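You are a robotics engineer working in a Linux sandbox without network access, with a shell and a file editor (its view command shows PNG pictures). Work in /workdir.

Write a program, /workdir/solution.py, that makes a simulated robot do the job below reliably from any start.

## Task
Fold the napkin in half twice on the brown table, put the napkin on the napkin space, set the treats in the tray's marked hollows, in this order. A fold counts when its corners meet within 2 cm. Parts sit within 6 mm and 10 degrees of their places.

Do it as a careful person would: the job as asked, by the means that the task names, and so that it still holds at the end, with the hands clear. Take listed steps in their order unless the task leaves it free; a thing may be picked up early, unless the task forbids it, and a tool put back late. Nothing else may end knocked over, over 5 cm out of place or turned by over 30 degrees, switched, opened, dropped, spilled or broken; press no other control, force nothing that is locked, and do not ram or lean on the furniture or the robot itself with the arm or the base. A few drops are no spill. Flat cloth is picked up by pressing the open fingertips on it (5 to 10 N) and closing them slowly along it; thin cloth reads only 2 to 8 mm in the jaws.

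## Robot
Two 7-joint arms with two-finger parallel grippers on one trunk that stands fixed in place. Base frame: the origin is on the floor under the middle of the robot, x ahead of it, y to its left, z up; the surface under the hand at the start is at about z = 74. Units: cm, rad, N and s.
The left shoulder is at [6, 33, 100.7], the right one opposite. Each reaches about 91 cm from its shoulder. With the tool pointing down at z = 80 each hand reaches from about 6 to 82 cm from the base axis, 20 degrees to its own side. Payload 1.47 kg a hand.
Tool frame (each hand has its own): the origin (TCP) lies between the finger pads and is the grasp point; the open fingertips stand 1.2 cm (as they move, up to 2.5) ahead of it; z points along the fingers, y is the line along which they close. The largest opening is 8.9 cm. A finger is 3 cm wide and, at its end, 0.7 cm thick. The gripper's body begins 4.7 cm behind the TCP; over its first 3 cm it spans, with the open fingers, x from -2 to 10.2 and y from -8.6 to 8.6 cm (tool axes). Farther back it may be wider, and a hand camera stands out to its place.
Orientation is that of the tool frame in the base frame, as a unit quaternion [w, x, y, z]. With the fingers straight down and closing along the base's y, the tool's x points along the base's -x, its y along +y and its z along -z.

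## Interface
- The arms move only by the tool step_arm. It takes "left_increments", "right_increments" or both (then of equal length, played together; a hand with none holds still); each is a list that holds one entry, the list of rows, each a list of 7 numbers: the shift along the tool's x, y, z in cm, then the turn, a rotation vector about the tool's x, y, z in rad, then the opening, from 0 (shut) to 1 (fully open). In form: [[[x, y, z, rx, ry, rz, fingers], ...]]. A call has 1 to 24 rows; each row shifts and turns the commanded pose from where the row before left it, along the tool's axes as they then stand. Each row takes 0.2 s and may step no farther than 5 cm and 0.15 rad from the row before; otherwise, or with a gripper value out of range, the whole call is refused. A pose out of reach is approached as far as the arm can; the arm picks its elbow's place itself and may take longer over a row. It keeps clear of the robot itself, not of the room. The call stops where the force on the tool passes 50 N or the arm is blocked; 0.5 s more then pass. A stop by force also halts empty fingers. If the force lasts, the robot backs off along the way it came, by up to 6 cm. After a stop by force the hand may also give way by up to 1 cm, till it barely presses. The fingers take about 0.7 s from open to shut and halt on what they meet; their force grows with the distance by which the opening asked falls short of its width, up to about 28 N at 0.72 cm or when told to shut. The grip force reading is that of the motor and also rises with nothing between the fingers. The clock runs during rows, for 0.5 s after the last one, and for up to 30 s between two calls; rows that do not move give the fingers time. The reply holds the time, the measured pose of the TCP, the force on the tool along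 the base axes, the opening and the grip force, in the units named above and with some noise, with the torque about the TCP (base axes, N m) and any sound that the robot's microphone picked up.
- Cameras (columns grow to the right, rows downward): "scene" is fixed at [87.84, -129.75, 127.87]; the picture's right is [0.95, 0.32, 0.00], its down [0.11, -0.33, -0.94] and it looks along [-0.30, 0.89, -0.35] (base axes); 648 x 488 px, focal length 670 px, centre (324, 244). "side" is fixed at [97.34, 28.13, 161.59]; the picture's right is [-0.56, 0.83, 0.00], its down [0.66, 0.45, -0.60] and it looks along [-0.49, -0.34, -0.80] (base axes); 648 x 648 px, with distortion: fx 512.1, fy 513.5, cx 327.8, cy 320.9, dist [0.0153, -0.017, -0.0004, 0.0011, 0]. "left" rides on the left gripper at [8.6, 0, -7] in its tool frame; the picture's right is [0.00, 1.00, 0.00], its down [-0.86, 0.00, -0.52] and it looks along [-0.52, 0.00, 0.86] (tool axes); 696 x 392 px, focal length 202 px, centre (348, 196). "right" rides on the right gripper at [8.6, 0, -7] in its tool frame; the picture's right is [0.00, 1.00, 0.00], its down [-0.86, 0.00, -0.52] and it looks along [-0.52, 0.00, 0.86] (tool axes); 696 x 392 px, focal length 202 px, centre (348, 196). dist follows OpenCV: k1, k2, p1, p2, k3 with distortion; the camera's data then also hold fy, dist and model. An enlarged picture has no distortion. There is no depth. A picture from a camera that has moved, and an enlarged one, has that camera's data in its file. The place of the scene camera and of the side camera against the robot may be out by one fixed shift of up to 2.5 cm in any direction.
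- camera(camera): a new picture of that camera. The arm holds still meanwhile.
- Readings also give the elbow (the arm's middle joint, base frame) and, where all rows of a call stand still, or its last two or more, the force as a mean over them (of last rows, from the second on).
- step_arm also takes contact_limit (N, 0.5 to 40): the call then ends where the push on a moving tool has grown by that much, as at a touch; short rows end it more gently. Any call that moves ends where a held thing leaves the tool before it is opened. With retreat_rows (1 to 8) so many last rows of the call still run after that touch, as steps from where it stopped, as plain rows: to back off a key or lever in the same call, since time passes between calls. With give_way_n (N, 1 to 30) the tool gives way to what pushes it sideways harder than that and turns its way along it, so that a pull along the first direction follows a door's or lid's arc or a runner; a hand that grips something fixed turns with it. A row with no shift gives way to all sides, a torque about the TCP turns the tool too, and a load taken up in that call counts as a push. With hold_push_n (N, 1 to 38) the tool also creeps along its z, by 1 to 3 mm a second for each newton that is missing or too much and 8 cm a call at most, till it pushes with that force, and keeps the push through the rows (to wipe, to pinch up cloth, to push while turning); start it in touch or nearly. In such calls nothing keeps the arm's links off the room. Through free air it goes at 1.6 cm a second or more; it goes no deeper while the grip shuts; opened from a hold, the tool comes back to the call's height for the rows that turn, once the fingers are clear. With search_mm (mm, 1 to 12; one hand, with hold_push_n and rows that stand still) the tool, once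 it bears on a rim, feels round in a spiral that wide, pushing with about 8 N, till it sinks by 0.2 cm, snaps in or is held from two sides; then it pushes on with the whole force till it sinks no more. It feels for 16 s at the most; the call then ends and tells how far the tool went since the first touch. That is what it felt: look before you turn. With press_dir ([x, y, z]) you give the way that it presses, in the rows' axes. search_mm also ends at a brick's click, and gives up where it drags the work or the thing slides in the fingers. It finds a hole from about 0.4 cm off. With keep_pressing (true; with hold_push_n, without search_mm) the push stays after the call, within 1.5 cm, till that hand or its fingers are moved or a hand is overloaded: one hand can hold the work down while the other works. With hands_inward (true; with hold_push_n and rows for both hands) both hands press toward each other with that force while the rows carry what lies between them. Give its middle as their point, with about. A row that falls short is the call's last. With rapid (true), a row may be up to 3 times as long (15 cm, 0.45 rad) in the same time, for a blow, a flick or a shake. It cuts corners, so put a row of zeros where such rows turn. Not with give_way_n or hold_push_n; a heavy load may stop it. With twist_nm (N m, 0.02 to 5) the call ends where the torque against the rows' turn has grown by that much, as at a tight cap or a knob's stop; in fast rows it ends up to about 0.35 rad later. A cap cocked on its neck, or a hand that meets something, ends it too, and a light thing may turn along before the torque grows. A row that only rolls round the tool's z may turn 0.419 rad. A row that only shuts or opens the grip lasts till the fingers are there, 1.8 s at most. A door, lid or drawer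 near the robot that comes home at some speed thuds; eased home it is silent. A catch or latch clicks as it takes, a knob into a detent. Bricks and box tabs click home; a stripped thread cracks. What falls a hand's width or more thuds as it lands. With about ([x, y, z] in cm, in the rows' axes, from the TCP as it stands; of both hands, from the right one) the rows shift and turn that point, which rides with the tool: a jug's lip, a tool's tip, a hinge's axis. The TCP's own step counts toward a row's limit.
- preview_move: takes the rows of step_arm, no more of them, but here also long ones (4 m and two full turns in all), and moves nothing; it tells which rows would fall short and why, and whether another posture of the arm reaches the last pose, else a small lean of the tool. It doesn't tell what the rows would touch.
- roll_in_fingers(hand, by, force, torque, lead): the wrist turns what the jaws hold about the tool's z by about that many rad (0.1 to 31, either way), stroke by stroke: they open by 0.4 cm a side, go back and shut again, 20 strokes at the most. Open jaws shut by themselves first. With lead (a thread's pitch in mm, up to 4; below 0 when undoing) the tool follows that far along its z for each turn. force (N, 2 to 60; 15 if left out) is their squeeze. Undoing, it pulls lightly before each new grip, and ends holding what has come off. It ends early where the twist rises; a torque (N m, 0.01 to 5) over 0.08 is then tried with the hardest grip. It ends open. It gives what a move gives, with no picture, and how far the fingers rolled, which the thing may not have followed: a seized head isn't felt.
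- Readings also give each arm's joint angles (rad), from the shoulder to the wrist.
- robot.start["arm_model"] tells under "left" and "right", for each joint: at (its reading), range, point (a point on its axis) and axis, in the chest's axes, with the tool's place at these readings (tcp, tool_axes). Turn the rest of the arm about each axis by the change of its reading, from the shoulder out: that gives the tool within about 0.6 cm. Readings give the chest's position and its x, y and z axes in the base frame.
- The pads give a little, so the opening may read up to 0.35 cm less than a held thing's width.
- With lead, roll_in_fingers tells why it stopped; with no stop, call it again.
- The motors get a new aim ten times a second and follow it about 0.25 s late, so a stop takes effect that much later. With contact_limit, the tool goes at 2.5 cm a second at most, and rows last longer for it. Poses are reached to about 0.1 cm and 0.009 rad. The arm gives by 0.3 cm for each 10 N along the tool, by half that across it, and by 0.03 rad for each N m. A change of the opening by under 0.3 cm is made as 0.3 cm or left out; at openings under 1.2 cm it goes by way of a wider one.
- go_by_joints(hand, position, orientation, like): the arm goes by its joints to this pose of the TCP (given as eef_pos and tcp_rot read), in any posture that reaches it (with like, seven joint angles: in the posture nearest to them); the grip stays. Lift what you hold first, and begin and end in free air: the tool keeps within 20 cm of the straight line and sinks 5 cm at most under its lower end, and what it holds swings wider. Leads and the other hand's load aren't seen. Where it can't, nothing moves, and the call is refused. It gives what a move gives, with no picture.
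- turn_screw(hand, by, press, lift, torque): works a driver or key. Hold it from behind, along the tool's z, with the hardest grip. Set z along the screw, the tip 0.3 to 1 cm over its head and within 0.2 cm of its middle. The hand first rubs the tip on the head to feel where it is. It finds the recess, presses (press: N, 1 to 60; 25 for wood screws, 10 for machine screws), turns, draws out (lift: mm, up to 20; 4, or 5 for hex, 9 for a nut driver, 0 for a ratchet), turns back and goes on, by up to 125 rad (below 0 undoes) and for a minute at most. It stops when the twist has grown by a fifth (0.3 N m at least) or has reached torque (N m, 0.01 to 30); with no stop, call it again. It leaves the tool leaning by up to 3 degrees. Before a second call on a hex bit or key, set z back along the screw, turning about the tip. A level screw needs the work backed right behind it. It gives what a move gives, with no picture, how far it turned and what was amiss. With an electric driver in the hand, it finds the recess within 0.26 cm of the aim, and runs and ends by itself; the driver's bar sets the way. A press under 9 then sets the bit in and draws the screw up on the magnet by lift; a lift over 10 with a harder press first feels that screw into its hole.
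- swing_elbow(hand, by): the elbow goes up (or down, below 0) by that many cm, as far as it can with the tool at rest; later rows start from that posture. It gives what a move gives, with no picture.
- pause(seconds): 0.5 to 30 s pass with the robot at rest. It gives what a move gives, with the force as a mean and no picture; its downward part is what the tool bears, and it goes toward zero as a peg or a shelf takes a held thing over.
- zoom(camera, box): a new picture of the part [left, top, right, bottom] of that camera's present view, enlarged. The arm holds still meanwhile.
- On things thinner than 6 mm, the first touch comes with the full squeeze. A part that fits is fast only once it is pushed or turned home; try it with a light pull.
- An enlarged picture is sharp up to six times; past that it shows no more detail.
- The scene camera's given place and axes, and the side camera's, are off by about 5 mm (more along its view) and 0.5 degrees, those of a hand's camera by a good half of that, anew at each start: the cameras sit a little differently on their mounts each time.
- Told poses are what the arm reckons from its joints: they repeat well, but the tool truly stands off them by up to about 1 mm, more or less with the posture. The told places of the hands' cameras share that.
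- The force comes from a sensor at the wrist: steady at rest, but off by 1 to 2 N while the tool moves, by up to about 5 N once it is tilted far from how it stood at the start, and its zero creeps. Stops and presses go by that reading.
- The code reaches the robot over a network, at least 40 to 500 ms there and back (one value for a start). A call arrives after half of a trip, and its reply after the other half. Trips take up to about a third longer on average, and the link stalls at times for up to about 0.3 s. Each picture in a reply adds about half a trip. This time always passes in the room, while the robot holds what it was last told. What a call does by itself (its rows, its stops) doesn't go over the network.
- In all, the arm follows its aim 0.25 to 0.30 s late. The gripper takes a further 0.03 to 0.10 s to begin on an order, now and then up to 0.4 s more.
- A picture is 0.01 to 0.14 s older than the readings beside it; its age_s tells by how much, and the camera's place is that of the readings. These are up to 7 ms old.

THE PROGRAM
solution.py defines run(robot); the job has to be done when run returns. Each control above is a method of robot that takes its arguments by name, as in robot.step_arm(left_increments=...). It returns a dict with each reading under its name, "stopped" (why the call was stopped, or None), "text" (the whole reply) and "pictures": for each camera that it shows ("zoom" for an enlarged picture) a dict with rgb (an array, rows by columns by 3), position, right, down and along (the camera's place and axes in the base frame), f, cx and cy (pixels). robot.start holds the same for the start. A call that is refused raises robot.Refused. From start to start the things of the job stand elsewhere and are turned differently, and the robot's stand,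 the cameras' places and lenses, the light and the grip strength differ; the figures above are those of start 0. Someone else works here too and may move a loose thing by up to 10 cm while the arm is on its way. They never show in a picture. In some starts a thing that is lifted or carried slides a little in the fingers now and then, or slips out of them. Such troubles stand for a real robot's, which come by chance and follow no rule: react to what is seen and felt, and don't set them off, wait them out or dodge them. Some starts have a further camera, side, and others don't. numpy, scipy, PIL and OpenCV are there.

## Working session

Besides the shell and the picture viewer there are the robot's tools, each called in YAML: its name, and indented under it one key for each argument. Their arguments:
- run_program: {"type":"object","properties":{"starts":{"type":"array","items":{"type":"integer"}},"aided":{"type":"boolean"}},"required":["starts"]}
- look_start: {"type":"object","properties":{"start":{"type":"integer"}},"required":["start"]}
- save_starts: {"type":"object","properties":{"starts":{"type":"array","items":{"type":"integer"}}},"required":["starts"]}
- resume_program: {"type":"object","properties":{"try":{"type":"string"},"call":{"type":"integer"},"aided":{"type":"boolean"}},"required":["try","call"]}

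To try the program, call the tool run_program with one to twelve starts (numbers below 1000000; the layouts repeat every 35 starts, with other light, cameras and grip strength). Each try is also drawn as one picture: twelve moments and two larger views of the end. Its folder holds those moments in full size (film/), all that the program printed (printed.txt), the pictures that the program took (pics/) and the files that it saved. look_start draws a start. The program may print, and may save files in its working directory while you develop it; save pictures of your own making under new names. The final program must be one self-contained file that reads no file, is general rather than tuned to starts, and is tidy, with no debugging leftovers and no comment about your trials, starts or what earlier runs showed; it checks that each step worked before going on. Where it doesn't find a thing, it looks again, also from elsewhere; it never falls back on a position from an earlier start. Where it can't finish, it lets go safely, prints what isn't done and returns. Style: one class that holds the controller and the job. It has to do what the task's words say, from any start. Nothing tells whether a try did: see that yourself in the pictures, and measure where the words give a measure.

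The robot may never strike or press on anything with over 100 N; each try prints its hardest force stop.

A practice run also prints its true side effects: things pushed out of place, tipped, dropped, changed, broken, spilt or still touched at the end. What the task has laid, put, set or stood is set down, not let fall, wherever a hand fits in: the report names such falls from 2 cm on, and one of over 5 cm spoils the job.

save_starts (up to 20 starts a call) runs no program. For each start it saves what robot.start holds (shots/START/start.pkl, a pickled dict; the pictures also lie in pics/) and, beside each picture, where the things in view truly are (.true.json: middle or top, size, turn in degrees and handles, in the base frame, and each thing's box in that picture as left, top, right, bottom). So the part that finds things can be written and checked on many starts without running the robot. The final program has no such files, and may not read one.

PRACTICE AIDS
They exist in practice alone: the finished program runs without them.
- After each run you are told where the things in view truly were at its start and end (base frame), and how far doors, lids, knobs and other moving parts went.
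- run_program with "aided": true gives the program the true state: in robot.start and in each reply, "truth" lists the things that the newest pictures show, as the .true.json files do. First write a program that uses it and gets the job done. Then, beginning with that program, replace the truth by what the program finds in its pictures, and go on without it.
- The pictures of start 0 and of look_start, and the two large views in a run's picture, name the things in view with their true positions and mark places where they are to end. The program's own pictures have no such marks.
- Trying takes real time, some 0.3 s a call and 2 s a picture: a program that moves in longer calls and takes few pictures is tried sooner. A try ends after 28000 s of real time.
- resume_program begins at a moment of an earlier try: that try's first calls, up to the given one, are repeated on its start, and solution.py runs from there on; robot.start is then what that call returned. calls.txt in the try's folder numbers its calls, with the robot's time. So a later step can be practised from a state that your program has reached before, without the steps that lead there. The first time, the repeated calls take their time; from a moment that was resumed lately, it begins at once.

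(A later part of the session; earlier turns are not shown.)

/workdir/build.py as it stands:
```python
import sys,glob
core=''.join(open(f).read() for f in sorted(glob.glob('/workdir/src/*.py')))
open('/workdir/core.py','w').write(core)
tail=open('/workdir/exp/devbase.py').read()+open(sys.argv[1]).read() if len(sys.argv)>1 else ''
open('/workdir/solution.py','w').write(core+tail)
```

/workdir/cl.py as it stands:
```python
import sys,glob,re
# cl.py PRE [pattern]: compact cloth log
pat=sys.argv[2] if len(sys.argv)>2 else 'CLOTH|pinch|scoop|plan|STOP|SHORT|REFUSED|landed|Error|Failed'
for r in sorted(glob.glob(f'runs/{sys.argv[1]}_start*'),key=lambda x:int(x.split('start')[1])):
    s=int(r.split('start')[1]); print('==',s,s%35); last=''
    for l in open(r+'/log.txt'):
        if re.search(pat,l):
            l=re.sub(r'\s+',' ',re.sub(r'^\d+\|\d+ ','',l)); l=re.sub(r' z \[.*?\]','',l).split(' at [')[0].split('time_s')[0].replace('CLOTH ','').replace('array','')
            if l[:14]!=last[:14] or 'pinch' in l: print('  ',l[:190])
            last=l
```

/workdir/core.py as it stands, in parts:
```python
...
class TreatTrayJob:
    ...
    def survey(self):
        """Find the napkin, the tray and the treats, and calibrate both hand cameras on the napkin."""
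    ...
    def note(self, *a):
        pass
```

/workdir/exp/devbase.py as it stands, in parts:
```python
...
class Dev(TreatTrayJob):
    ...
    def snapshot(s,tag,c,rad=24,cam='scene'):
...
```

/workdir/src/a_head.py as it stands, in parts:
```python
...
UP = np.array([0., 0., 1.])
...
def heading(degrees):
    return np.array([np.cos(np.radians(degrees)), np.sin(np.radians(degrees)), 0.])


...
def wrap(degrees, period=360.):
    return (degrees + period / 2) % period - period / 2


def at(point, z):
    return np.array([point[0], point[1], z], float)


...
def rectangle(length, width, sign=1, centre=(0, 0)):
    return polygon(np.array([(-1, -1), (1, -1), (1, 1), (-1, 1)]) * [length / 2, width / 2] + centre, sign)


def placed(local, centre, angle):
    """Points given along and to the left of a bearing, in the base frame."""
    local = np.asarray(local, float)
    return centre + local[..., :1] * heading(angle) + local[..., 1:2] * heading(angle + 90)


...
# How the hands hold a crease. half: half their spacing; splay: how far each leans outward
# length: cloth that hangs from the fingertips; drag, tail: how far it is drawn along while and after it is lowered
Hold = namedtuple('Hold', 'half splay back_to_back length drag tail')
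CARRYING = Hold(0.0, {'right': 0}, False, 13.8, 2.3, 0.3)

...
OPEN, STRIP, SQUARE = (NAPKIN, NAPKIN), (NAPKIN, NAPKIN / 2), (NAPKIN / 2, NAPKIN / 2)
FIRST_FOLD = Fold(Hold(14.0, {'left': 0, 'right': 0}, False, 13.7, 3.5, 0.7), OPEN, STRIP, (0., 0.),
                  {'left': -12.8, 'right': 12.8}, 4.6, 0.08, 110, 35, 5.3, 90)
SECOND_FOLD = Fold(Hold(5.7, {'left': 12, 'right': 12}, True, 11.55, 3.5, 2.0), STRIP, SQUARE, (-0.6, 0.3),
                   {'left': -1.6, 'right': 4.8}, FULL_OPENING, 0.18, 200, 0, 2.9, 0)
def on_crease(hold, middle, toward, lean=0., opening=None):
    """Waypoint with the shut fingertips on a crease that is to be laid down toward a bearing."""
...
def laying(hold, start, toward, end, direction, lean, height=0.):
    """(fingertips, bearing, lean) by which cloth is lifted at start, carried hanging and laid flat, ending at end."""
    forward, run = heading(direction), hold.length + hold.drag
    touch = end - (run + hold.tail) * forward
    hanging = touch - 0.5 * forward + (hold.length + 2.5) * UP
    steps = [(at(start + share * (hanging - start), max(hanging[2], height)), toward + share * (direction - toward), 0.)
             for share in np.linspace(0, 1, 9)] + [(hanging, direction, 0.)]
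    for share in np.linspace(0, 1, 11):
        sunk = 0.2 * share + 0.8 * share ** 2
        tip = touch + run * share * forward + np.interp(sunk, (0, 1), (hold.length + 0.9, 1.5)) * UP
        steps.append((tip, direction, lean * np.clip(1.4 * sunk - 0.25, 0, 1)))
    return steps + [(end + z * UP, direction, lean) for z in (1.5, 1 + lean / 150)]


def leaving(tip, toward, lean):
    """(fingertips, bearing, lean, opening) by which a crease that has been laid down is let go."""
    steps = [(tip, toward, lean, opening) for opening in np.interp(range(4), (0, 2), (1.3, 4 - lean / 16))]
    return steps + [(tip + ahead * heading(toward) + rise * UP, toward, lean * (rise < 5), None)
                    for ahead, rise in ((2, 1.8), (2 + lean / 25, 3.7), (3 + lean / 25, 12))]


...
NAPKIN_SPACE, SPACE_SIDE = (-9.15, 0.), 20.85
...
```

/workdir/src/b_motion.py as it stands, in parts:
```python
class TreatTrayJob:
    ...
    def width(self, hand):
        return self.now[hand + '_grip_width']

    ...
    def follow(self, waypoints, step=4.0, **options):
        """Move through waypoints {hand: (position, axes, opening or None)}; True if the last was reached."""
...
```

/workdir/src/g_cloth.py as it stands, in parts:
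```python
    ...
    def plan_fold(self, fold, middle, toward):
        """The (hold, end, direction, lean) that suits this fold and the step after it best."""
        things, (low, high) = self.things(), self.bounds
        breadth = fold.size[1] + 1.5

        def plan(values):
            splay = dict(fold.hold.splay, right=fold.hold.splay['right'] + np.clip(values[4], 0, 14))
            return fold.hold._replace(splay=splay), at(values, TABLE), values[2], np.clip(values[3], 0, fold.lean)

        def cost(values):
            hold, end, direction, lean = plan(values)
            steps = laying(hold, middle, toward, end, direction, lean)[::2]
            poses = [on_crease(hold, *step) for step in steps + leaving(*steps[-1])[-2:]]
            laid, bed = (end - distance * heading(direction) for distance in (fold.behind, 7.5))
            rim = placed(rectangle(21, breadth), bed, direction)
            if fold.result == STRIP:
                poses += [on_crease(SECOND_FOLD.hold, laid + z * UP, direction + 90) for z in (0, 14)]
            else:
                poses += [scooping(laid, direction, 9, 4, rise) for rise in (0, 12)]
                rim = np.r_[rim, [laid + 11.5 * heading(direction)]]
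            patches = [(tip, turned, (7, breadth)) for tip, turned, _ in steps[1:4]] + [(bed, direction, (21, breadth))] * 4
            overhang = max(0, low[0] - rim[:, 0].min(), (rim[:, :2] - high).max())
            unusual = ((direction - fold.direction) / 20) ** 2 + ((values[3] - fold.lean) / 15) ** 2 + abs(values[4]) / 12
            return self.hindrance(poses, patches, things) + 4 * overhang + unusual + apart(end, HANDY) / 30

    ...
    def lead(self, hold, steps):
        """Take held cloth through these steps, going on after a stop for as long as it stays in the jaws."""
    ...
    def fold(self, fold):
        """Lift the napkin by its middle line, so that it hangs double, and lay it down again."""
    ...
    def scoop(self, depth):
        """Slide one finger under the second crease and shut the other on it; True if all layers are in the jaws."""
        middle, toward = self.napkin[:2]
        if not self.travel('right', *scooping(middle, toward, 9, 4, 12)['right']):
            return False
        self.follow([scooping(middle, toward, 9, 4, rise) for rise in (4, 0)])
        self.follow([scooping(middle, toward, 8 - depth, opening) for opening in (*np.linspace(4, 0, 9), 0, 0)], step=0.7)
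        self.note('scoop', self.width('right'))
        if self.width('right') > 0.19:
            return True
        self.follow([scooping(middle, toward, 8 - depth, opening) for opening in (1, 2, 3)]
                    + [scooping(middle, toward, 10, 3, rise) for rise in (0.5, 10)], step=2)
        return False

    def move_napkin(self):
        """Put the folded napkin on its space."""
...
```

```bash
cd /workdir; python cl.py 029 'CLOTH [st]|HANG|scoop|STOP|REFUSED|plan' | sed -e 's/\[//g;s/\]//g;s/,//g;s/ open .*//' | cut -c1-130
```

```text
== 35 0
   plan 0.34  50.21 18.23 110.32 35.11 0.01 207 
   HANG ((0.70 1.00 0.50 0.20) (-16.00 15.70 16.10 -15.60) (-14.10 -13.80 -14.00 -14.20)) 
   strip gap 0.83 along -16.3 15.7 15.6 -16.  across 7.8 7.6 7.8 7.8 top 75.40
   plan 0.00  42. 12. 200. 0. 0. 86 
   HANG ((-0.60 -0.30 1.60 -1.70) (6.80 7.60 7.90 7.00) (-10.80 -11.10 -11.20 -10.50)) 
   square gap 0.81 along -8.3 -8.3 -8.1 -8.1 across 7.6 8. 8.4 7.7 top 75.70
   scoop 0.23 
   HANG ((-0.50 0.60 2.20 -1.40) (6.60 7.10 7.40 7.10) (-12.60 -12.50 -12.50 -12.20)) 
   tray gap 0.91 along -8.2 -8. -8.2 -8.1 across 7.5 8. 8.4 7.6 top 77.30
== 36 1
   plan 5.42 51.3 24.74 99.32 15.18 2.04 141 
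   HANG ((0.40 0.90 0.40 -0.30) (-16.00 15.50 16.20 -15.50) (-13.80 -13.70 -13.90 -14.00)) 
   strip gap 0.57 along -16.4 15.5 15.9 -15.9 across 7.6 7.3 7.6 7.7 top 75.50
   plan 0.02  42.41 11.98 199.93 -1.14 -0.  175 
   HANG ((0.30 0.70 2.40 -1.40) (7.10 6.70 7.40 7.60) (-11.30 -12.00 -11.80 -10.30)) 
   square gap 1.31 along -8.5 -7.9 -8.2 -7.6 across 7.4 6.5 7.5 7.8 top 75.90
   scoop 0.21 
   HANG ((1.00 0.70 1.30 -0.80) (7.10 6.10 7.40 7.70) (-13.00 -12.40 -12.80 -11.90)) 
   tray gap 1.81 along -8.9 -7.5 -7.4 -7.8 across 7.1 6.1 7.5 7.9 top 77.00
== 37 2
   plan 1.96  45.44 30.43 115.24 18.18 0.14 192 
   HANG ((0.70 0.90 0.20 -0.20) (-17.00 14.70 14.60 -16.70) (-11.70 -13.50 -13.50 -10.70)) 
   strip gap 1.07 along -15.8 16.2 15.9 -15.6 across 8.9 7.6 7.8 7.9 top 75.40
   plan 5.82  38.75 16.24 191.36 -2.22 -0.07 108 
   HANG ((0.20 1.00 3.10 -2.10) (7.40 7.10 7.80 5.50) (-11.20 -11.60 -10.80 -10.60)) 
   square gap 2.16 along -8.4 -8.8 -7.2 -7.6 across 8.6 7.8 9.3 7.9 top 76.40
   scoop 0.23 
   HANG ((-1.50 0.20 3.70 -2.20) (8.20 6.90 6.40 7.00) (-12.30 -13.10 -11.80 -11.80)) 
   tray gap 4.30 along -8. -8. -3.9 -7.6 across 8.7 7.6 8.2 7.7 top 77.30
== 38 3
   plan 0.41  48.24 21.89 111.72 33.55 -0.03 254 
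   HANG ((1.70 0.60 0.20 0.50) (-16.10 15.50 15.80 -15.50) (-13.90 -13.90 -14.10 -14.10)) 
   strip gap 0.65 along -16.4 15.6 15.7 -15.7 across 7.7 7.7 8. 7.9 top 75.50
   plan 0.00  42. 12. 200. 0. 0. 87 
   HANG ((-0.70 1.80 3.10 -1.70) (7.50 8.10 9.10 7.30) (-10.80 -10.50 -10.00 -10.20)) 
   square gap 3.14 along -7.5 -4.6 -6.9 -7.7 across 8.3 8.1 9.5 7.9 top 76.70
   scoop 0.19 
   square gap 3.32 along -7.5 -4.6 -7.3 -7.9 across 8.2 8. 9.3 7.7 top 76.40
   scoop 0.19 
   square gap 3.28 along -7.4 -4.5 -7.3 -7.8 across 8.4 8.1 9.3 7.9 top 76.40
   scoop 0.26 
   HANG ((0.30 0.30 3.00 -0.50) (7.20 7.00 7.70 7.20) (-12.10 -10.60 -11.60 -11.80)) 
   tray gap 3.05 along -7.2 -6.5 -4.7 -7.5 across 7.8 6.7 8. 7.8 top 77.50
== 39 4
   plan 0.31  47.41 19.24 108.98 34.45 -0.01 155 
   HANG ((-0.50 0.80 -0.20 -1.30) (-16.00 15.70 15.90 -15.90) (-14.10 -13.90 -14.10 -13.90)) 
   strip gap 0.41 along -16.1 15.8 16. -16.  across 7.9 7.9 8.2 7.9 top 75.40
   plan 0.00  42. 12. 200. 0. 0. 91 
   HANG ((-0.30 0.40 3.20 -2.10) (7.30 7.10 7.10 7.40) (-11.10 -11.80 -11.30 -10.50)) 
   square gap 1.84 along -8.4 -8.8 -7. -7.7 across 7.8 7.6 7.9 8.1 top 75.90
   scoop 0.29 
   HANG ((0.10 0.30 2.90 -0.90) (6.60 6.40 6.20 7.30) (-13.00 -13.40 -11.70 -12.30)) 
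   tray gap 3.61 along -8.6 -9. -5.4 -7.8 across 7.7 7.3 8. 7.9 top 77.00
== 40 5
   plan 4.45 55.19 27.64 99.23 10.94 10.58 191 
   HANG ((0.60 0.70 -2.60 0.00) (-16.00 15.50 16.10 -15.50) (-13.10 -13.10 -13.20 -13.80)) 
   strip gap 1.20 along -16.3 15.7 15.9 -16.  across 7. 7. 8.2 7.6 top 75.90
   plan 0.29  46.6 9.36 193.43 0.06 0.03 133 
   HANG ((-1.20 -0.40 2.90 -1.70) (6.50 5.90 7.70 7.40) (-11.00 -11.50 -11.50 -10.00)) 
   square gap 1.81 along -8.2 -8. -8.1 -7.5 across 7.2 6.4 8. 8.1 top 75.90
   scoop 0.21 
   HANG ((-1.50 -0.10 2.20 -1.50) (6.70 5.00 7.00 7.80) (-12.80 -12.70 -13.00 -11.70)) 
   tray gap 3.42 along -8.7 -8.4 -6.6 -7.7 across 7.1 5.1 7.4 8.1 top 77.10
== 41 6
   plan 1.60  46.29 26.72 112.39 24.1 -6.47 110 
   HANG ((1.00 0.90 0.40 0.60) (-16.10 15.50 16.00 -15.70) (-13.70 -13.90 -14.10 -13.70)) 
   strip gap 0.41 along -16.4 15.6 15.7 -16.2 across 7.7 7.5 7.9 7.6 top 75.30
   plan 0.10  39.76 14. 200.18 -0.2 0.  175 
   HANG ((-1.10 0.40 1.90 -2.20) (6.90 7.20 7.40 6.90) (-11.20 -11.50 -11.30 -10.80)) 
   square gap 3.68 along -8.3 -8.1 -4.6 -8.1 across 7.9 7.8 8.2 7.7 top 76.00
   scoop 0.20 
   HANG ((-1.10 -1.10 1.70 -1.80) (7.60 7.50 8.00 7.90) (-13.10 -12.40 -10.20 -12.40)) 
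   tray gap 7.03 along -8.1 -6.3 -1.2 -7.6 across 7.6 7.8 8. 7.7 top 76.90
== 46 11
   plan 0.80  50.44 24.92 115.19 28.48 0.41 159 
   HANG ((1.20 0.60 -0.10 -0.50) (-15.90 15.90 16.50 -15.30) (-13.80 -14.10 -13.90 -14.30)) 
   strip gap 0.90 along -16.6 15.5 16.1 -15.8 across 7.4 8. 7.7 7.9 top 75.60
   plan 0.02  42.49 12.21 199.71 0.36 -0.01 106 
   HANG ((-1.10 0.70 3.10 -1.50) (7.40 7.90 8.00 6.60) (-10.80 -11.10 -11.50 -10.10)) 
   square gap 1.17 along -8. -7.8 -8.1 -7.6 across 8.1 8.2 8.2 7.9 top 76.20
   scoop 0.19 
   square gap 1.00 along -8.1 -8. -8.6 -7.8 across 7.8 8. 7.8 7.7 top 75.80
   scoop 0.19 
   square gap 1.07 along -7.8 -7.8 -8.6 -7.8 across 8. 8.2 8. 7.9 top 75.80
   scoop 0.19 
   square gap 1.02 along -8. -8. -8.7 -7.9 across 7.8 8. 7.8 7.8 top 75.80
   scoop 0.19 
== 47 12
   plan 28.60  52.03 32.35 109.03 14.58 19.47 169 
   HANG ((0.20 1.30 1.00 -0.30) (-15.80 14.60 16.10 -15.40) (-13.60 -13.70 -14.00 -13.80)) 
   strip gap 3.30 along -16. 12.5 15.7 -16.1 across 7.6 7. 7.9 7.5 top 76.10
   plan 2.68  47.42 22.92 180.17 -1.65 14.26 135 
   HANG ((-0.00 -0.30 1.50 -3.10) (7.30 6.70 8.00 7.90) (-11.10 -9.50 -10.80 -8.50)) 
   square gap 4.44 along -9.6 -7.3 -5.7 -7.9 across 6.8 4.9 9. 7.7 top 78.10
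   scoop 0.21 
   HANG ((26.10 28.80 24.70 25.40) (-15.40 -11.90 -1.20 -14.40) (-17.10 -17.10 -15.50 -17.00)) 
   tray gap 13.37 along -9.5 -4.3 -3.4 -8.8 across -4.7 0.7 7.2 0.2 top 80.40
== 50 15
   plan 0.12  45.16 10.66 109.59 33.71 0.  175 
   HANG ((-0.30 1.30 0.60 -0.80) (-16.00 15.70 16.00 -15.70) (-13.80 -13.70 -14.10 -13.80)) 
   strip gap 0.33 along -16.4 15.6 15.8 -16.  across 7.7 7.7 8. 7.7 top 75.60
   plan 0.09  41.67 9.63 198.54 -0.18 -0.  125 
   HANG ((-0.60 -0.30 1.10 -1.30) (7.40 7.20 7.70 7.40) (-11.60 -12.00 -11.60 -11.00)) 
   square gap 2.48 along -8. -8.2 -6.1 -7.9 across 8.2 7.4 8.7 7.8 top 75.90
   scoop 0.25 
   HANG ((0.60 1.30 2.80 -1.50) (6.50 7.10 8.60 7.40) (-12.80 -12.60 -10.30 -12.20)) 
   tray gap 6.21 along -7.2 -6.6 -1.4 -7.6 across 8.1 7.7 8.5 7.7 top 77.40
== 51 16
   plan 0.62  47.99 24.53 114.94 30.39 0.01 190 
   HANG ((2.50 0.80 0.50 0.60) (-16.20 15.20 16.00 -15.40) (-13.60 -13.90 -13.70 -14.00)) 
   strip gap 0.93 along -16.7 15.2 15.9 -15.8 across 7.6 7.9 7.7 8.  top 75.50
   plan 0.00  42. 12. 200. 0. 0. 99 
   HANG ((-2.20 0.40 1.50 -2.10) (6.60 7.40 7.40 7.10) (-11.00 -10.50 -10.80 -10.10)) 
   square gap 1.45 along -8.6 -7.4 -7.4 -7.8 across 7.9 8.2 8.7 8.  top 76.10
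   scoop 0.27 
   HANG ((-1.10 -0.40 1.70 -1.30) (7.70 7.30 7.40 7.70) (-12.70 -12.40 -12.30 -11.90)) 
   tray gap 3.36 along -8.8 -7.9 -5.9 -7.9 across 7.5 7. 7.8 8.  top 77.10
== 53 18
   plan 2.15  48.16 30.28 119.03 21.92 2.71 105 
   HANG ((0.30 -0.10 -3.00 -0.20) (-15.90 15.70 16.00 -15.40) (-13.90 -13.80 -13.60 -14.00)) 
   strip gap 0.57 along -16.3 15.6 15.9 -15.8 across 7.4 7.7 7.7 7.6 top 75.50
   plan 0.05  41.88 13.34 199.66 0.58 0.  168 
   HANG ((-0.50 0.60 1.00 -1.70) (6.90 6.60 6.30 6.90) (-11.10 -11.50 -11.80 -10.00)) 
   square gap 1.37 along -8.3 -8.1 -8.1 -7.3 across 7.7 7.2 6.7 7.9 top 76.60
   scoop 0.20 
   HANG ((-0.40 0.10 0.40 -1.50) (7.80 7.10 7.10 7.70) (-12.30 -12.40 -12.30 -11.30)) 
   tray gap 1.32 along -8.6 -8. -7.5 -7.5 across 7.7 6.7 6.9 7.9 top 77.40
```

```bash
cd /workdir && python - <<'E'
a=open('src/a_head.py').read()
old=a[a.index("    forward, run = heading(direction), hold.length + hold.drag"):a.index("def leaving(")]
new='''    forward, run = heading(direction), hold.length + hold.drag
    touch = end - (run + hold.tail) * forward
    hanging = touch - 1.5 * forward + (hold.length + 2) * UP
    steps = [(at(start + share * (hanging - start), max(hanging[2], height)), toward + share * (direction - toward),
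              hold.tilt * share ** 2) for share in np.linspace(0, 1, 9)] + [(hanging, direction, hold.tilt)]
    for share in np.linspace(0, 1, 9):
        tip = touch + run * (1 - (1 - share) ** 1.4) * forward + np.interp(share, (0, 1), (hold.length - 0.3, 1.5)) * UP
        steps.append((tip, direction, np.interp(share, (0.3, 0.9), (hold.tilt, lean))))
    return steps + [(end + z * UP, direction, lean) for z in (1.5, 1 + lean / 150)]


'''
a=a.replace(old,new)
a=a.replace("False, 13.8, 2.3, 0.3)","False, 13.8, 0, 1.0, 0.3)").replace("False, 13.7, 3.5, 0.7)","False, 13.7, 15, 2.0, 0.7)").replace("True, 11.55, 3.5, 2.0)","True, 11.55, 0, 2.0, 2.0)")
a=a.replace("'half splay back_to_back length drag tail'","'half splay back_to_back length tilt drag tail'")
a=a.replace("# length: cloth that hangs from the fingertips; drag, tail: how far it is drawn along while and after it is lowered","# length: cloth that hangs from the fingertips; tilt: their lean as it touches down\n# drag, tail: how far it is drawn along while and after it is lowered")
open('src/a_head.py','w').write(a)
g=open('src/g_cloth.py').read()
g=g.replace("        breadth = fold.size[1] + 1.5\n","        size = fold.hold.length + fold.hold.drag + fold.hold.tail + 5, fold.size[1] + 1.5\n")
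g=g.replace("(fold.behind, 7.5))","(fold.behind, size[0] / 2 - 3))").replace("rectangle(21, breadth)","rectangle(*size)").replace("(7, breadth)","(7, size[1])").replace("(21, breadth)","size")
g=g.replace("self.width('right') > 0.19","self.width('right') > 0.175")
open('src/g_cloth.py','w').write(g)
E
cat > exp/lay.py <<'E'
class Dev(Dev):
    def probe(s,tag,step):
        s.snapshot(tag,at(step[0],(step[0][2]+74)/2)-4*heading(step[1]),14); t=s.T['napkin']; a=step[1]
        k=(np.array(t['own_corners'])-at(s.ref,74))@np.c_[heading(a),heading(a+90),UP]
        s.note('P',tag,'tip',((step[0]-at(s.ref,74))@np.c_[heading(a),UP]).round(1),'lean %d'%step[2],'along',k[:,0].round(1),'z',k[:,2].round(1))
    def lay(s,hold,steps):
        if hold.half>10: return super().lay(hold,steps)
        s.ref=steps[10][0]; L=lambda x:TreatTrayJob.lead(s,hold,x)
        up=[(p,d,0) for p,d,l in steps[:10]]; L(up); s.probe('h0',up[-1])
        if hold.tilt: L(steps[9:10]); s.probe('ht',steps[9])
        for a,b in (10,12),(12,14),(14,16),(16,19),(19,21):
            L(steps[a:b]); s.probe('s%d'%(b-11),steps[b-1])
        s.follow([on_crease(hold,*x) for x in leaving(*steps[-1])])
V={4:(0,3),13:(25,0),15:(25,3),16:(40,0),0:(0,3),3:(25,0),14:(25,3),17:(40,0),19:(25,0),9:(0,3),7:(40,0),6:(25,3)}
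@guarded
def run(j):
    global SECOND_FOLD,CARRYING
    tilt,more=V[j.start_no%35]; j.note('VAR',tilt,more)
    SECOND_FOLD=SECOND_FOLD._replace(hold=SECOND_FOLD.hold._replace(tilt=tilt,drag=2+more/2,tail=2+more/2))
    CARRYING=CARRYING._replace(tilt=tilt,drag=1+more/2,tail=.3+more/2)
    try:
        j.survey(); j.fold(FIRST_FOLD); j.fold(SECOND_FOLD); j.move_napkin()
        t=j.T['napkin']; j.note('landed',(np.array(t['centre'])-placed(NAPKIN_SPACE,*j.tray))@np.c_[heading(j.napkin[1]),heading(j.napkin[1]+90)],wrap(j.napkin[1]-j.tray[1],90))
    finally: print(tilt,more,getattr(j,'ws',0),*getattr(j,'gaps',[]),'real %.0f'%(time.time()-j.t0))
E
python build.py exp/lay.py
```

```text
(no output)
```

run_program:
  starts: [39,48,50,51,35,38,49,52,54,44,42,41]
  aided: true

```text
start 39: the program ran to its end; ended at 193 s after 103 calls; force stops 0; side effects: none; picture: runs/030_start39/film.png
truly, at the start (base frame, cm): napkin middle [47.6, 19.6, 74.2], its own corners [[37.3, 39.5, 74.0], [27.4, 10.0, 74.0], [57.5, -0.6, 74.1], [67.8, 29.7, 74.0]], 100% lying open; brown table top [61.0, -5.0, 74.0], turned -90.0 degrees; napkin space top [41.6, -18.1, 74.8], turned -90.0 degrees; wooden treat tray middle [41.6, -27.2, 74.9], turned -90.0 degrees; small milk bottle middle [67.2, -25.6, 79.2], turned 177.0 degrees; mince pie middle [73.5, -44.5, 75.4], turned 123.0 degrees; small orange middle [60.3, -48.5, 76.2], turned 57.0 degrees; small apple middle [58.7, -37.7, 76.4], turned -168.0 degrees; carrot middle [69.2, -11.0, 75.1], turned 17.0 degrees
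truly, at the end (base frame, cm): napkin middle [41.4, -17.1, 75.2], its own corners [[34.0, -24.7, 74.9], [34.5, -23.7, 74.9], [33.6, -23.8, 74.8], [34.9, -24.3, 74.9]], 22% lying open; brown table top [61.0, -5.0, 74.0], turned -90.0 degrees; napkin space top [41.6, -18.1, 74.8], turned -90.0 degrees; wooden treat tray middle [41.6, -27.2, 74.9], turned -90.0 degrees; small milk bottle middle [67.2, -25.6, 79.2], turned 177.0 degrees; mince pie middle [73.5, -44.5, 75.4], turned 123.0 degrees; small orange middle [60.3, -48.5, 76.2], turned 57.0 degrees; small apple middle [58.7, -37.7, 76.4], turned -168.0 degrees; carrot middle [69.2, -11.0, 75.1], turned 17.0 degrees
0 3 [0.14, 0.14, 0.25, 0.22] strip 0.5 square 1.7 square 1.7 tray 1.4 real 664

start 48: the program ran to its end; ended at 185 s after 106 calls; force stops 0; side effects: none; picture: runs/030_start48/film.png
truly, at the start (base frame, cm): napkin middle [45.9, 22.8, 74.2], its own corners [[30.1, 38.6, 74.0], [29.5, 7.5, 74.0], [61.5, 6.5, 74.1], [62.1, 38.5, 74.0]], 100% lying open; brown table top [61.0, 0.0, 74.0], turned -90.0 degrees; napkin space top [40.8, -21.6, 74.8], turned -90.0 degrees; wooden treat tray middle [40.9, -30.7, 74.9], turned -90.0 degrees; small milk bottle middle [57.3, -31.9, 79.2], turned -167.0 degrees; mince pie middle [74.8, -19.9, 75.4], turned 97.0 degrees; small orange middle [61.0, -40.3, 76.2], turned 40.0 degrees; small apple middle [59.8, -19.2, 76.4], turned -102.0 degrees; carrot middle [59.8, -5.9, 75.1], turned -30.0 degrees
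truly, at the end (base frame, cm): napkin middle [40.8, -21.3, 75.2], its own corners [[33.5, -28.9, 74.9], [33.6, -28.1, 74.9], [33.8, -28.9, 74.9], [33.4, -27.6, 75.0]], 21% lying open; brown table top [61.0, 0.0, 74.0], turned -90.0 degrees; napkin space top [40.8, -21.6, 74.8], turned -90.0 degrees; wooden treat tray middle [40.9, -30.7, 74.9], turned -90.0 degrees; small milk bottle middle [57.3, -31.9, 79.2], turned -167.0 degrees; mince pie middle [74.8, -19.9, 75.4], turned 97.0 degrees; small orange middle [61.0, -40.3, 76.2], turned 40.0 degrees; small apple middle [59.8, -19.2, 76.4], turned -102.0 degrees; carrot middle [59.8, -5.9, 75.1], turned -30.0 degrees
25 0 [0.15, 0.15, 0.22, 0.18] strip 0.8 square 0.8 square 0.8 tray 1.4 real 667

start 50: the program ran to its end; ended at 194 s after 106 calls; force stops 0; side effects: none; picture: runs/030_start50/film.png
truly, at the start (base frame, cm): napkin middle [39.1, 6.9, 74.2], its own corners [[22.5, 21.9, 74.0], [23.6, -9.2, 74.0], [55.5, -8.5, 74.1], [54.4, 23.4, 74.0]], 100% lying open; brown table top [56.0, -10.0, 74.0], turned -90.0 degrees; napkin space top [36.0, -37.2, 74.8], turned -83.0 degrees; wooden treat tray middle [37.1, -46.3, 74.9], turned -83.0 degrees; small milk bottle middle [46.3, -18.7, 79.2], turned 155.0 degrees; mince pie middle [57.1, -32.9, 75.4], turned 123.0 degrees; small orange middle [68.2, -50.3, 76.2], turned -140.0 degrees; small apple middle [69.5, -35.2, 76.4], turned -57.0 degrees; carrot middle [66.8, -19.0, 75.1], turned 7.0 degrees; blue greeting card middle [82.0, 2.0, 79.3], turned -81.0 degrees; green greeting card middle [82.0, 18.0, 79.3], turned -96.0 degrees
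truly, at the end (base frame, cm): napkin middle [36.0, -37.5, 75.2], its own corners [[29.6, -46.0, 74.9], [29.7, -45.1, 74.9], [29.6, -45.3, 74.8], [29.0, -44.5, 75.0]], 22% lying open; brown table top [56.0, -10.0, 74.0], turned -90.0 degrees; napkin space top [36.0, -37.2, 74.8], turned -83.0 degrees; wooden treat tray middle [37.1, -46.3, 74.9], turned -83.0 degrees; small milk bottle middle [46.3, -18.7, 79.2], turned 155.0 degrees; mince pie middle [57.1, -32.9, 75.4], turned 123.0 degrees; small orange middle [68.2, -50.3, 76.2], turned -140.0 degrees; small apple middle [69.5, -35.2, 76.4], turned -57.0 degrees; carrot middle [66.8, -19.0, 75.1], turned 7.0 degrees
25 3 [0.15, 0.15, 0.25, 0.19] strip 0.5 square 1.1 square 1.1 tray 1.6 real 681

start 51: the program ran to its end; ended at 213 s after 106 calls; force stops 0; side effects: none; picture: runs/030_start51/film.png
truly, at the start (base frame, cm): napkin middle [44.7, 29.8, 74.2], its own corners [[27.1, 43.5, 74.0], [30.4, 12.6, 74.0], [62.2, 15.6, 74.1], [58.8, 47.4, 74.0]], 100% lying open; brown table top [61.0, 5.0, 74.0], turned -90.0 degrees; napkin space top [44.3, -13.7, 74.8], turned -96.0 degrees; wooden treat tray middle [43.3, -22.8, 74.9], turned -96.0 degrees; small milk bottle middle [76.5, -9.7, 79.2], turned 71.0 degrees; mince pie middle [64.0, -14.9, 75.4], turned -49.0 degrees; small orange middle [67.4, -25.2, 76.2], turned -72.0 degrees; small apple middle [75.0, -37.5, 76.4], turned 82.0 degrees; carrot middle [69.7, 2.3, 75.1], turned 9.0 degrees
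truly, at the end (base frame, cm): napkin middle [43.8, -13.9, 75.3], its own corners [[50.8, -21.8, 74.9], [50.4, -21.4, 74.9], [50.7, -21.8, 74.8], [49.4, -21.7, 74.9]], 21% lying open; brown table top [61.0, 5.0, 74.0], turned -90.0 degrees; napkin space top [44.3, -13.7, 74.8], turned -96.0 degrees; wooden treat tray middle [43.3, -22.8, 74.9], turned -96.0 degrees; small milk bottle middle [76.5, -9.7, 79.2], turned 71.0 degrees; mince pie middle [64.0, -14.9, 75.4], turned -49.0 degrees; small orange middle [67.4, -25.2, 76.2], turned -72.0 degrees; small apple middle [75.0, -37.5, 76.4], turned 82.0 degrees; carrot middle [69.7, 2.3, 75.1], turned 9.0 degrees
40 0 [0.17, 0.17, 0.57, 0.21] strip 0.6 square 0.9 square 0.9 tray 1.4 real 734

start 35: the program ran to its end; ended at 186 s after 103 calls; force stops 0; side effects: none; picture: runs/030_start35/film.png
truly, at the start (base frame, cm): napkin middle [50.6, 17.4, 74.2], its own corners [[34.8, 33.2, 74.0], [34.2, 2.1, 74.0], [66.2, 1.1, 74.1], [66.8, 33.1, 74.0]], 100% lying open; brown table top [66.0, -5.0, 74.0], turned -90.0 degrees; napkin space top [47.1, -22.0, 74.8], turned -94.0 degrees; wooden treat tray middle [46.5, -31.1, 74.9], turned -94.0 degrees; small milk bottle middle [65.7, -58.3, 79.2], turned 145.0 degrees; mince pie middle [78.3, -30.0, 75.4], turned -69.0 degrees; small orange middle [68.8, -30.3, 76.2], turned 134.0 degrees; small apple middle [78.0, -13.7, 76.4], turned -91.0 degrees; carrot middle [64.8, -11.9, 75.1], turned 25.0 degrees
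truly, at the end (base frame, cm): napkin middle [47.0, -22.5, 75.4], its own corners [[39.3, -29.5, 75.6], [39.8, -29.6, 75.5], [38.7, -29.2, 74.8], [39.9, -29.0, 75.5]], 22% lying open; brown table top [66.0, -5.0, 74.0], turned -90.0 degrees; napkin space top [47.1, -22.0, 74.8], turned -94.0 degrees; wooden treat tray middle [46.5, -31.1, 74.9], turned -94.0 degrees; small milk bottle middle [65.7, -58.3, 79.2], turned 145.0 degrees; mince pie middle [78.3, -30.0, 75.4], turned -69.0 degrees; small orange middle [68.8, -30.3, 76.2], turned 134.0 degrees; small apple middle [78.0, -13.7, 76.4], turned -91.0 degrees; carrot middle [64.8, -11.9, 75.1], turned 25.0 degrees
0 3 [0.16, 0.16, 0.23, 0.21] strip 0.5 square 2.0 square 2.0 tray 1.4 real 654

start 38: the program ran to its end; ended at 201 s after 111 calls; force stops 0; side effects: none; picture: runs/030_start38/film.png
truly, at the start (base frame, cm): napkin middle [44.7, 30.1, 74.2], its own corners [[27.3, 44.2, 74.0], [30.0, 13.2, 74.0], [61.9, 15.6, 74.1], [59.2, 47.4, 74.0]], 100% lying open; brown table top [61.0, 5.0, 74.0], turned -90.0 degrees; napkin space top [42.1, -15.2, 74.8], turned -92.0 degrees; wooden treat tray middle [41.8, -24.3, 74.9], turned -92.0 degrees; small milk bottle middle [68.8, -18.4, 79.2], turned 52.0 degrees; mince pie middle [59.8, -11.5, 75.4], turned -129.0 degrees; small orange middle [69.5, -33.1, 76.2], turned 64.0 degrees; small apple middle [73.4, 6.1, 76.4], turned -31.0 degrees; carrot middle [64.9, 1.6, 75.1], turned 8.0 degrees
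truly, at the end (base frame, cm): napkin middle [42.0, -15.2, 75.3], its own corners [[34.9, -22.9, 74.9], [35.4, -22.6, 75.0], [33.7, -21.5, 75.2], [34.8, -22.2, 75.3]], 23% lying open; brown table top [61.0, 5.0, 74.0], turned -90.0 degrees; napkin space top [42.1, -15.2, 74.8], turned -92.0 degrees; wooden treat tray middle [41.8, -24.3, 74.9], turned -92.0 degrees; small milk bottle middle [68.8, -18.4, 79.2], turned 52.0 degrees; mince pie middle [59.8, -11.5, 75.4], turned -129.0 degrees; small orange middle [69.5, -33.1, 76.2], turned 64.0 degrees; small apple middle [73.4, 6.1, 76.4], turned -31.0 degrees; carrot middle [64.9, 1.6, 75.1], turned 8.0 degrees
25 0 [0.16, 0.16, 0.26, 0.19] strip 0.4 square 1.3 square 1.3 tray 2.0 real 671

start 49: the program ran to its end; ended at 206 s after 108 calls; force stops 0; side effects: none; picture: runs/030_start49/film.png
truly, at the start (base frame, cm): napkin middle [47.5, 26.0, 74.2], its own corners [[34.6, 44.2, 74.0], [28.8, 13.7, 74.0], [60.2, 7.4, 74.1], [66.1, 38.8, 74.0]], 100% lying open; brown table top [61.0, 0.0, 74.0], turned -90.0 degrees; napkin space top [43.9, -17.7, 74.8], turned -93.0 degrees; wooden treat tray middle [43.4, -26.9, 74.9], turned -93.0 degrees; small milk bottle middle [63.8, -13.6, 79.2], turned -92.0 degrees; mince pie middle [62.2, -44.2, 75.4], turned -171.0 degrees; small orange middle [53.1, -54.2, 76.2], turned -42.0 degrees; small apple middle [70.8, -23.1, 76.4], turned -31.0 degrees; carrot middle [66.3, -2.9, 75.1], turned 2.0 degrees
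truly, at the end (base frame, cm): napkin middle [43.6, -17.1, 75.2], its own corners [[35.3, -23.2, 75.0], [36.0, -23.2, 75.0], [35.7, -23.6, 74.8], [35.7, -23.3, 75.2]], 21% lying open; brown table top [61.0, 0.0, 74.0], turned -90.0 degrees; napkin space top [43.9, -17.7, 74.8], turned -93.0 degrees; wooden treat tray middle [43.4, -26.9, 74.9], turned -93.0 degrees; small milk bottle middle [63.8, -13.6, 79.2], turned -92.0 degrees; mince pie middle [62.2, -44.2, 75.4], turned -171.0 degrees; small orange middle [53.1, -54.2, 76.2], turned -42.0 degrees; small apple middle [70.8, -23.1, 76.4], turned -31.0 degrees; carrot middle [66.3, -2.9, 75.1], turned 2.0 degrees
25 3 [0.16, 0.16, 0.24, 0.2] strip 0.4 square 1.2 square 1.2 tray 0.7 real 744

start 52: the program ran to its end; ended at 217 s after 106 calls; force stops 0; side effects: none; picture: runs/030_start52/film.png
truly, at the start (base frame, cm): napkin middle [51.4, 19.6, 74.2], its own corners [[35.4, 35.3, 74.0], [35.2, 4.2, 74.0], [67.2, 3.5, 74.1], [67.4, 35.5, 74.0]], 100% lying open; brown table top [61.0, -5.0, 74.0], turned -90.0 degrees; napkin space top [44.2, -21.9, 74.8], turned -89.0 degrees; wooden treat tray middle [44.4, -31.1, 74.9], turned -89.0 degrees; small milk bottle middle [69.4, -26.7, 79.2], turned -13.0 degrees; mince pie middle [74.9, -14.7, 75.4], turned 24.0 degrees; small orange middle [72.7, -51.7, 76.2], turned -154.0 degrees; small apple middle [76.5, -5.8, 76.4], turned 55.0 degrees; carrot middle [62.2, -12.5, 75.1], turned 17.0 degrees
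truly, at the end (base frame, cm): napkin middle [44.3, -21.9, 75.2], its own corners [[37.8, -29.7, 75.3], [36.9, -28.7, 75.2], [37.4, -29.6, 74.8], [37.3, -29.2, 75.4]], 21% lying open; brown table top [61.0, -5.0, 74.0], turned -90.0 degrees; napkin space top [44.2, -21.9, 74.8], turned -89.0 degrees; wooden treat tray middle [44.4, -31.1, 74.9], turned -89.0 degrees; small milk bottle middle [69.4, -26.7, 79.2], turned -13.0 degrees; mince pie middle [74.9, -14.7, 75.4], turned 24.0 degrees; small orange middle [72.7, -51.7, 76.2], turned -154.0 degrees; small apple middle [76.5, -5.8, 76.4], turned 55.0 degrees; carrot middle [62.2, -12.5, 75.1], turned 17.0 degrees
40 0 [0.16, 0.16, 0.24, 0.2] strip 0.6 square 0.8 square 0.8 tray 1.3 real 738

start 54: the program ran to its end; ended at 189 s after 94 calls; force stops 0; side effects: none; picture: runs/030_start54/film.png
truly, at the start (base frame, cm): napkin middle [50.7, 19.2, 74.2], its own corners [[36.7, 36.6, 74.0], [32.8, 5.7, 74.0], [64.5, 1.4, 74.1], [68.5, 33.1, 74.0]], 100% lying open; brown table top [66.0, -5.0, 74.0], turned -90.0 degrees; napkin space top [44.4, -23.8, 74.8], turned -89.0 degrees; wooden treat tray middle [44.5, -33.0, 74.9], turned -89.0 degrees; small milk bottle middle [76.9, -34.1, 79.2], turned 73.0 degrees; mince pie middle [61.7, -24.0, 75.4], turned 23.0 degrees; small orange middle [65.6, -55.6, 76.2], turned -86.0 degrees; small apple middle [75.4, -19.9, 76.4], turned 20.0 degrees; carrot middle [68.3, -8.2, 75.1], turned 3.0 degrees
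truly, at the end (base frame, cm): napkin middle [51.8, 7.6, 74.2], its own corners [[69.5, 6.6, 74.0], [39.8, -5.0, 74.0], [39.4, -5.0, 74.1], [69.0, 6.2, 74.0]], 50% lying open; brown table top [66.0, -5.0, 74.0], turned -90.0 degrees; napkin space top [44.4, -23.8, 74.8], turned -89.0 degrees; wooden treat tray middle [44.5, -33.0, 74.9], turned -89.0 degrees; small milk bottle middle [76.9, -34.1, 79.2], turned 73.0 degrees; mince pie middle [61.7, -24.0, 75.4], turned 23.0 degrees; small orange middle [65.6, -55.6, 76.2], turned -86.0 degrees; small apple middle [75.4, -19.9, 76.4], turned 20.0 degrees; carrot middle [68.3, -8.2, 75.1], turned 3.0 degrees
25 0 [0.15, 0.15] strip 0.6 strip 0.6 strip 0.6 strip 0.6 strip 0.6 real 271
EXC Failed('I cannot get hold of the napkin')

start 44: the program ran to its end; ended at 185 s after 103 calls; force stops 0; side effects: none; picture: runs/030_start44/film.png
truly, at the start (base frame, cm): napkin middle [44.9, 19.4, 74.2], its own corners [[28.7, 34.8, 74.0], [29.0, 3.7, 74.0], [60.9, 3.6, 74.1], [60.6, 35.5, 74.0]], 100% lying open; brown table top [61.0, -5.0, 74.0], turned -90.0 degrees; napkin space top [40.6, -24.9, 74.8], turned -90.0 degrees; wooden treat tray middle [40.6, -34.0, 74.9], turned -90.0 degrees; small milk bottle middle [58.3, -16.3, 79.2], turned -78.0 degrees; mince pie middle [67.8, -21.0, 75.4], turned -178.0 degrees; small orange middle [61.1, -39.9, 76.2], turned 114.0 degrees; small apple middle [58.9, -31.1, 76.4], turned -89.0 degrees; carrot middle [68.6, -6.7, 75.1], turned 22.0 degrees
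truly, at the end (base frame, cm): napkin middle [40.2, -24.4, 75.1], its own corners [[32.4, -31.0, 74.8], [32.2, -30.2, 74.8], [32.7, -31.6, 74.8], [32.5, -30.9, 75.0]], 22% lying open; brown table top [61.0, -5.0, 74.0], turned -90.0 degrees; napkin space top [40.6, -24.9, 74.8], turned -90.0 degrees; wooden treat tray middle [40.6, -34.0, 74.9], turned -90.0 degrees; small milk bottle middle [58.3, -16.3, 79.2], turned -78.0 degrees; mince pie middle [67.8, -21.0, 75.4], turned -178.0 degrees; small orange middle [61.1, -39.9, 76.2], turned 114.0 degrees; small apple middle [58.9, -31.1, 76.4], turned -89.0 degrees; carrot middle [68.6, -6.7, 75.1], turned 22.0 degrees
0 3 [0.16, 0.16, 0.2, 0.2] strip 0.6 square 1.8 square 1.8 tray 1.5 real 623

start 42: the program ran to its end; ended at 206 s after 111 calls; force stops 0; side effects: none; picture: runs/030_start42/film.png
truly, at the start (base frame, cm): napkin middle [56.4, 20.9, 74.2], its own corners [[35.8, 29.6, 74.0], [47.0, 0.6, 74.0], [77.0, 11.8, 74.1], [65.4, 41.6, 74.0]], 100% lying open; brown table top [66.0, -5.0, 74.0], turned -90.0 degrees; napkin space top [44.4, -21.4, 74.8], turned -87.0 degrees; wooden treat tray middle [44.8, -30.5, 74.9], turned -87.0 degrees; small milk bottle middle [65.6, -55.0, 79.2], turned 137.0 degrees; mince pie middle [64.4, -28.0, 75.4], turned -146.0 degrees; small orange middle [66.1, -45.3, 76.2], turned 88.0 degrees; small apple middle [81.1, -13.1, 76.4], turned 45.0 degrees; carrot middle [69.7, -16.3, 75.1], turned -17.0 degrees
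truly, at the end (base frame, cm): napkin middle [44.4, -21.3, 75.2], its own corners [[37.0, -28.8, 74.9], [38.4, -28.4, 75.0], [37.3, -29.5, 74.8], [37.8, -28.3, 75.2]], 21% lying open; brown table top [66.0, -5.0, 74.0], turned -90.0 degrees; napkin space top [44.4, -21.4, 74.8], turned -87.0 degrees; wooden treat tray middle [44.8, -30.5, 74.9], turned -87.0 degrees; small milk bottle middle [65.6, -55.0, 79.2], turned 137.0 degrees; mince pie middle [64.4, -28.0, 75.4], turned -146.0 degrees; small orange middle [66.1, -45.3, 76.2], turned 88.0 degrees; small apple middle [81.1, -13.1, 76.4], turned 45.0 degrees; carrot middle [69.7, -16.3, 75.1], turned -17.0 degrees
40 0 [0.15, 0.15, 0.25, 0.2] strip 0.9 square 1.4 square 1.4 tray 1.6 real 736

start 41: the program ran to its end; ended at 206 s after 108 calls; force stops 0; side effects: none; picture: runs/030_start41/film.png
truly, at the start (base frame, cm): napkin middle [46.8, 30.6, 74.2], its own corners [[32.1, 47.5, 74.0], [29.4, 16.5, 74.0], [61.3, 13.3, 74.1], [64.0, 45.1, 74.0]], 100% lying open; brown table top [61.0, 5.0, 74.0], turned -90.0 degrees; napkin space top [43.3, -34.4, 74.8], turned 94.0 degrees; wooden treat tray middle [42.7, -25.3, 74.9], turned 94.0 degrees; small milk bottle middle [65.0, -17.1, 79.2], turned -48.0 degrees; mince pie middle [49.6, 4.1, 75.4], turned 103.0 degrees; small orange middle [67.1, -28.0, 76.2], turned 45.0 degrees; small apple middle [72.4, -2.2, 76.4], turned 96.0 degrees; carrot middle [65.1, 0.5, 75.1], turned -9.0 degrees
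truly, at the end (base frame, cm): napkin middle [43.0, -34.1, 75.4], its own corners [[36.7, -41.8, 76.0], [37.0, -41.6, 75.8], [36.8, -41.8, 75.9], [36.7, -41.1, 75.9]], 20% lying open; brown table top [61.0, 5.0, 74.0], turned -90.0 degrees; napkin space top [43.3, -34.4, 74.8], turned 94.0 degrees; wooden treat tray middle [42.7, -25.3, 74.9], turned 94.0 degrees; small milk bottle middle [65.0, -17.1, 79.2], turned -48.0 degrees; mince pie middle [49.6, 4.1, 75.4], turned 103.0 degrees; small orange middle [67.1, -28.0, 76.2], turned 45.0 degrees; small apple middle [72.4, -2.2, 76.4], turned 96.0 degrees; carrot middle [65.1, 0.5, 75.1], turned -9.0 degrees
25 3 [0.15, 0.15, 0.28, 0.24] strip 0.4 square 0.7 square 0.7 tray 0.7 real 819
```

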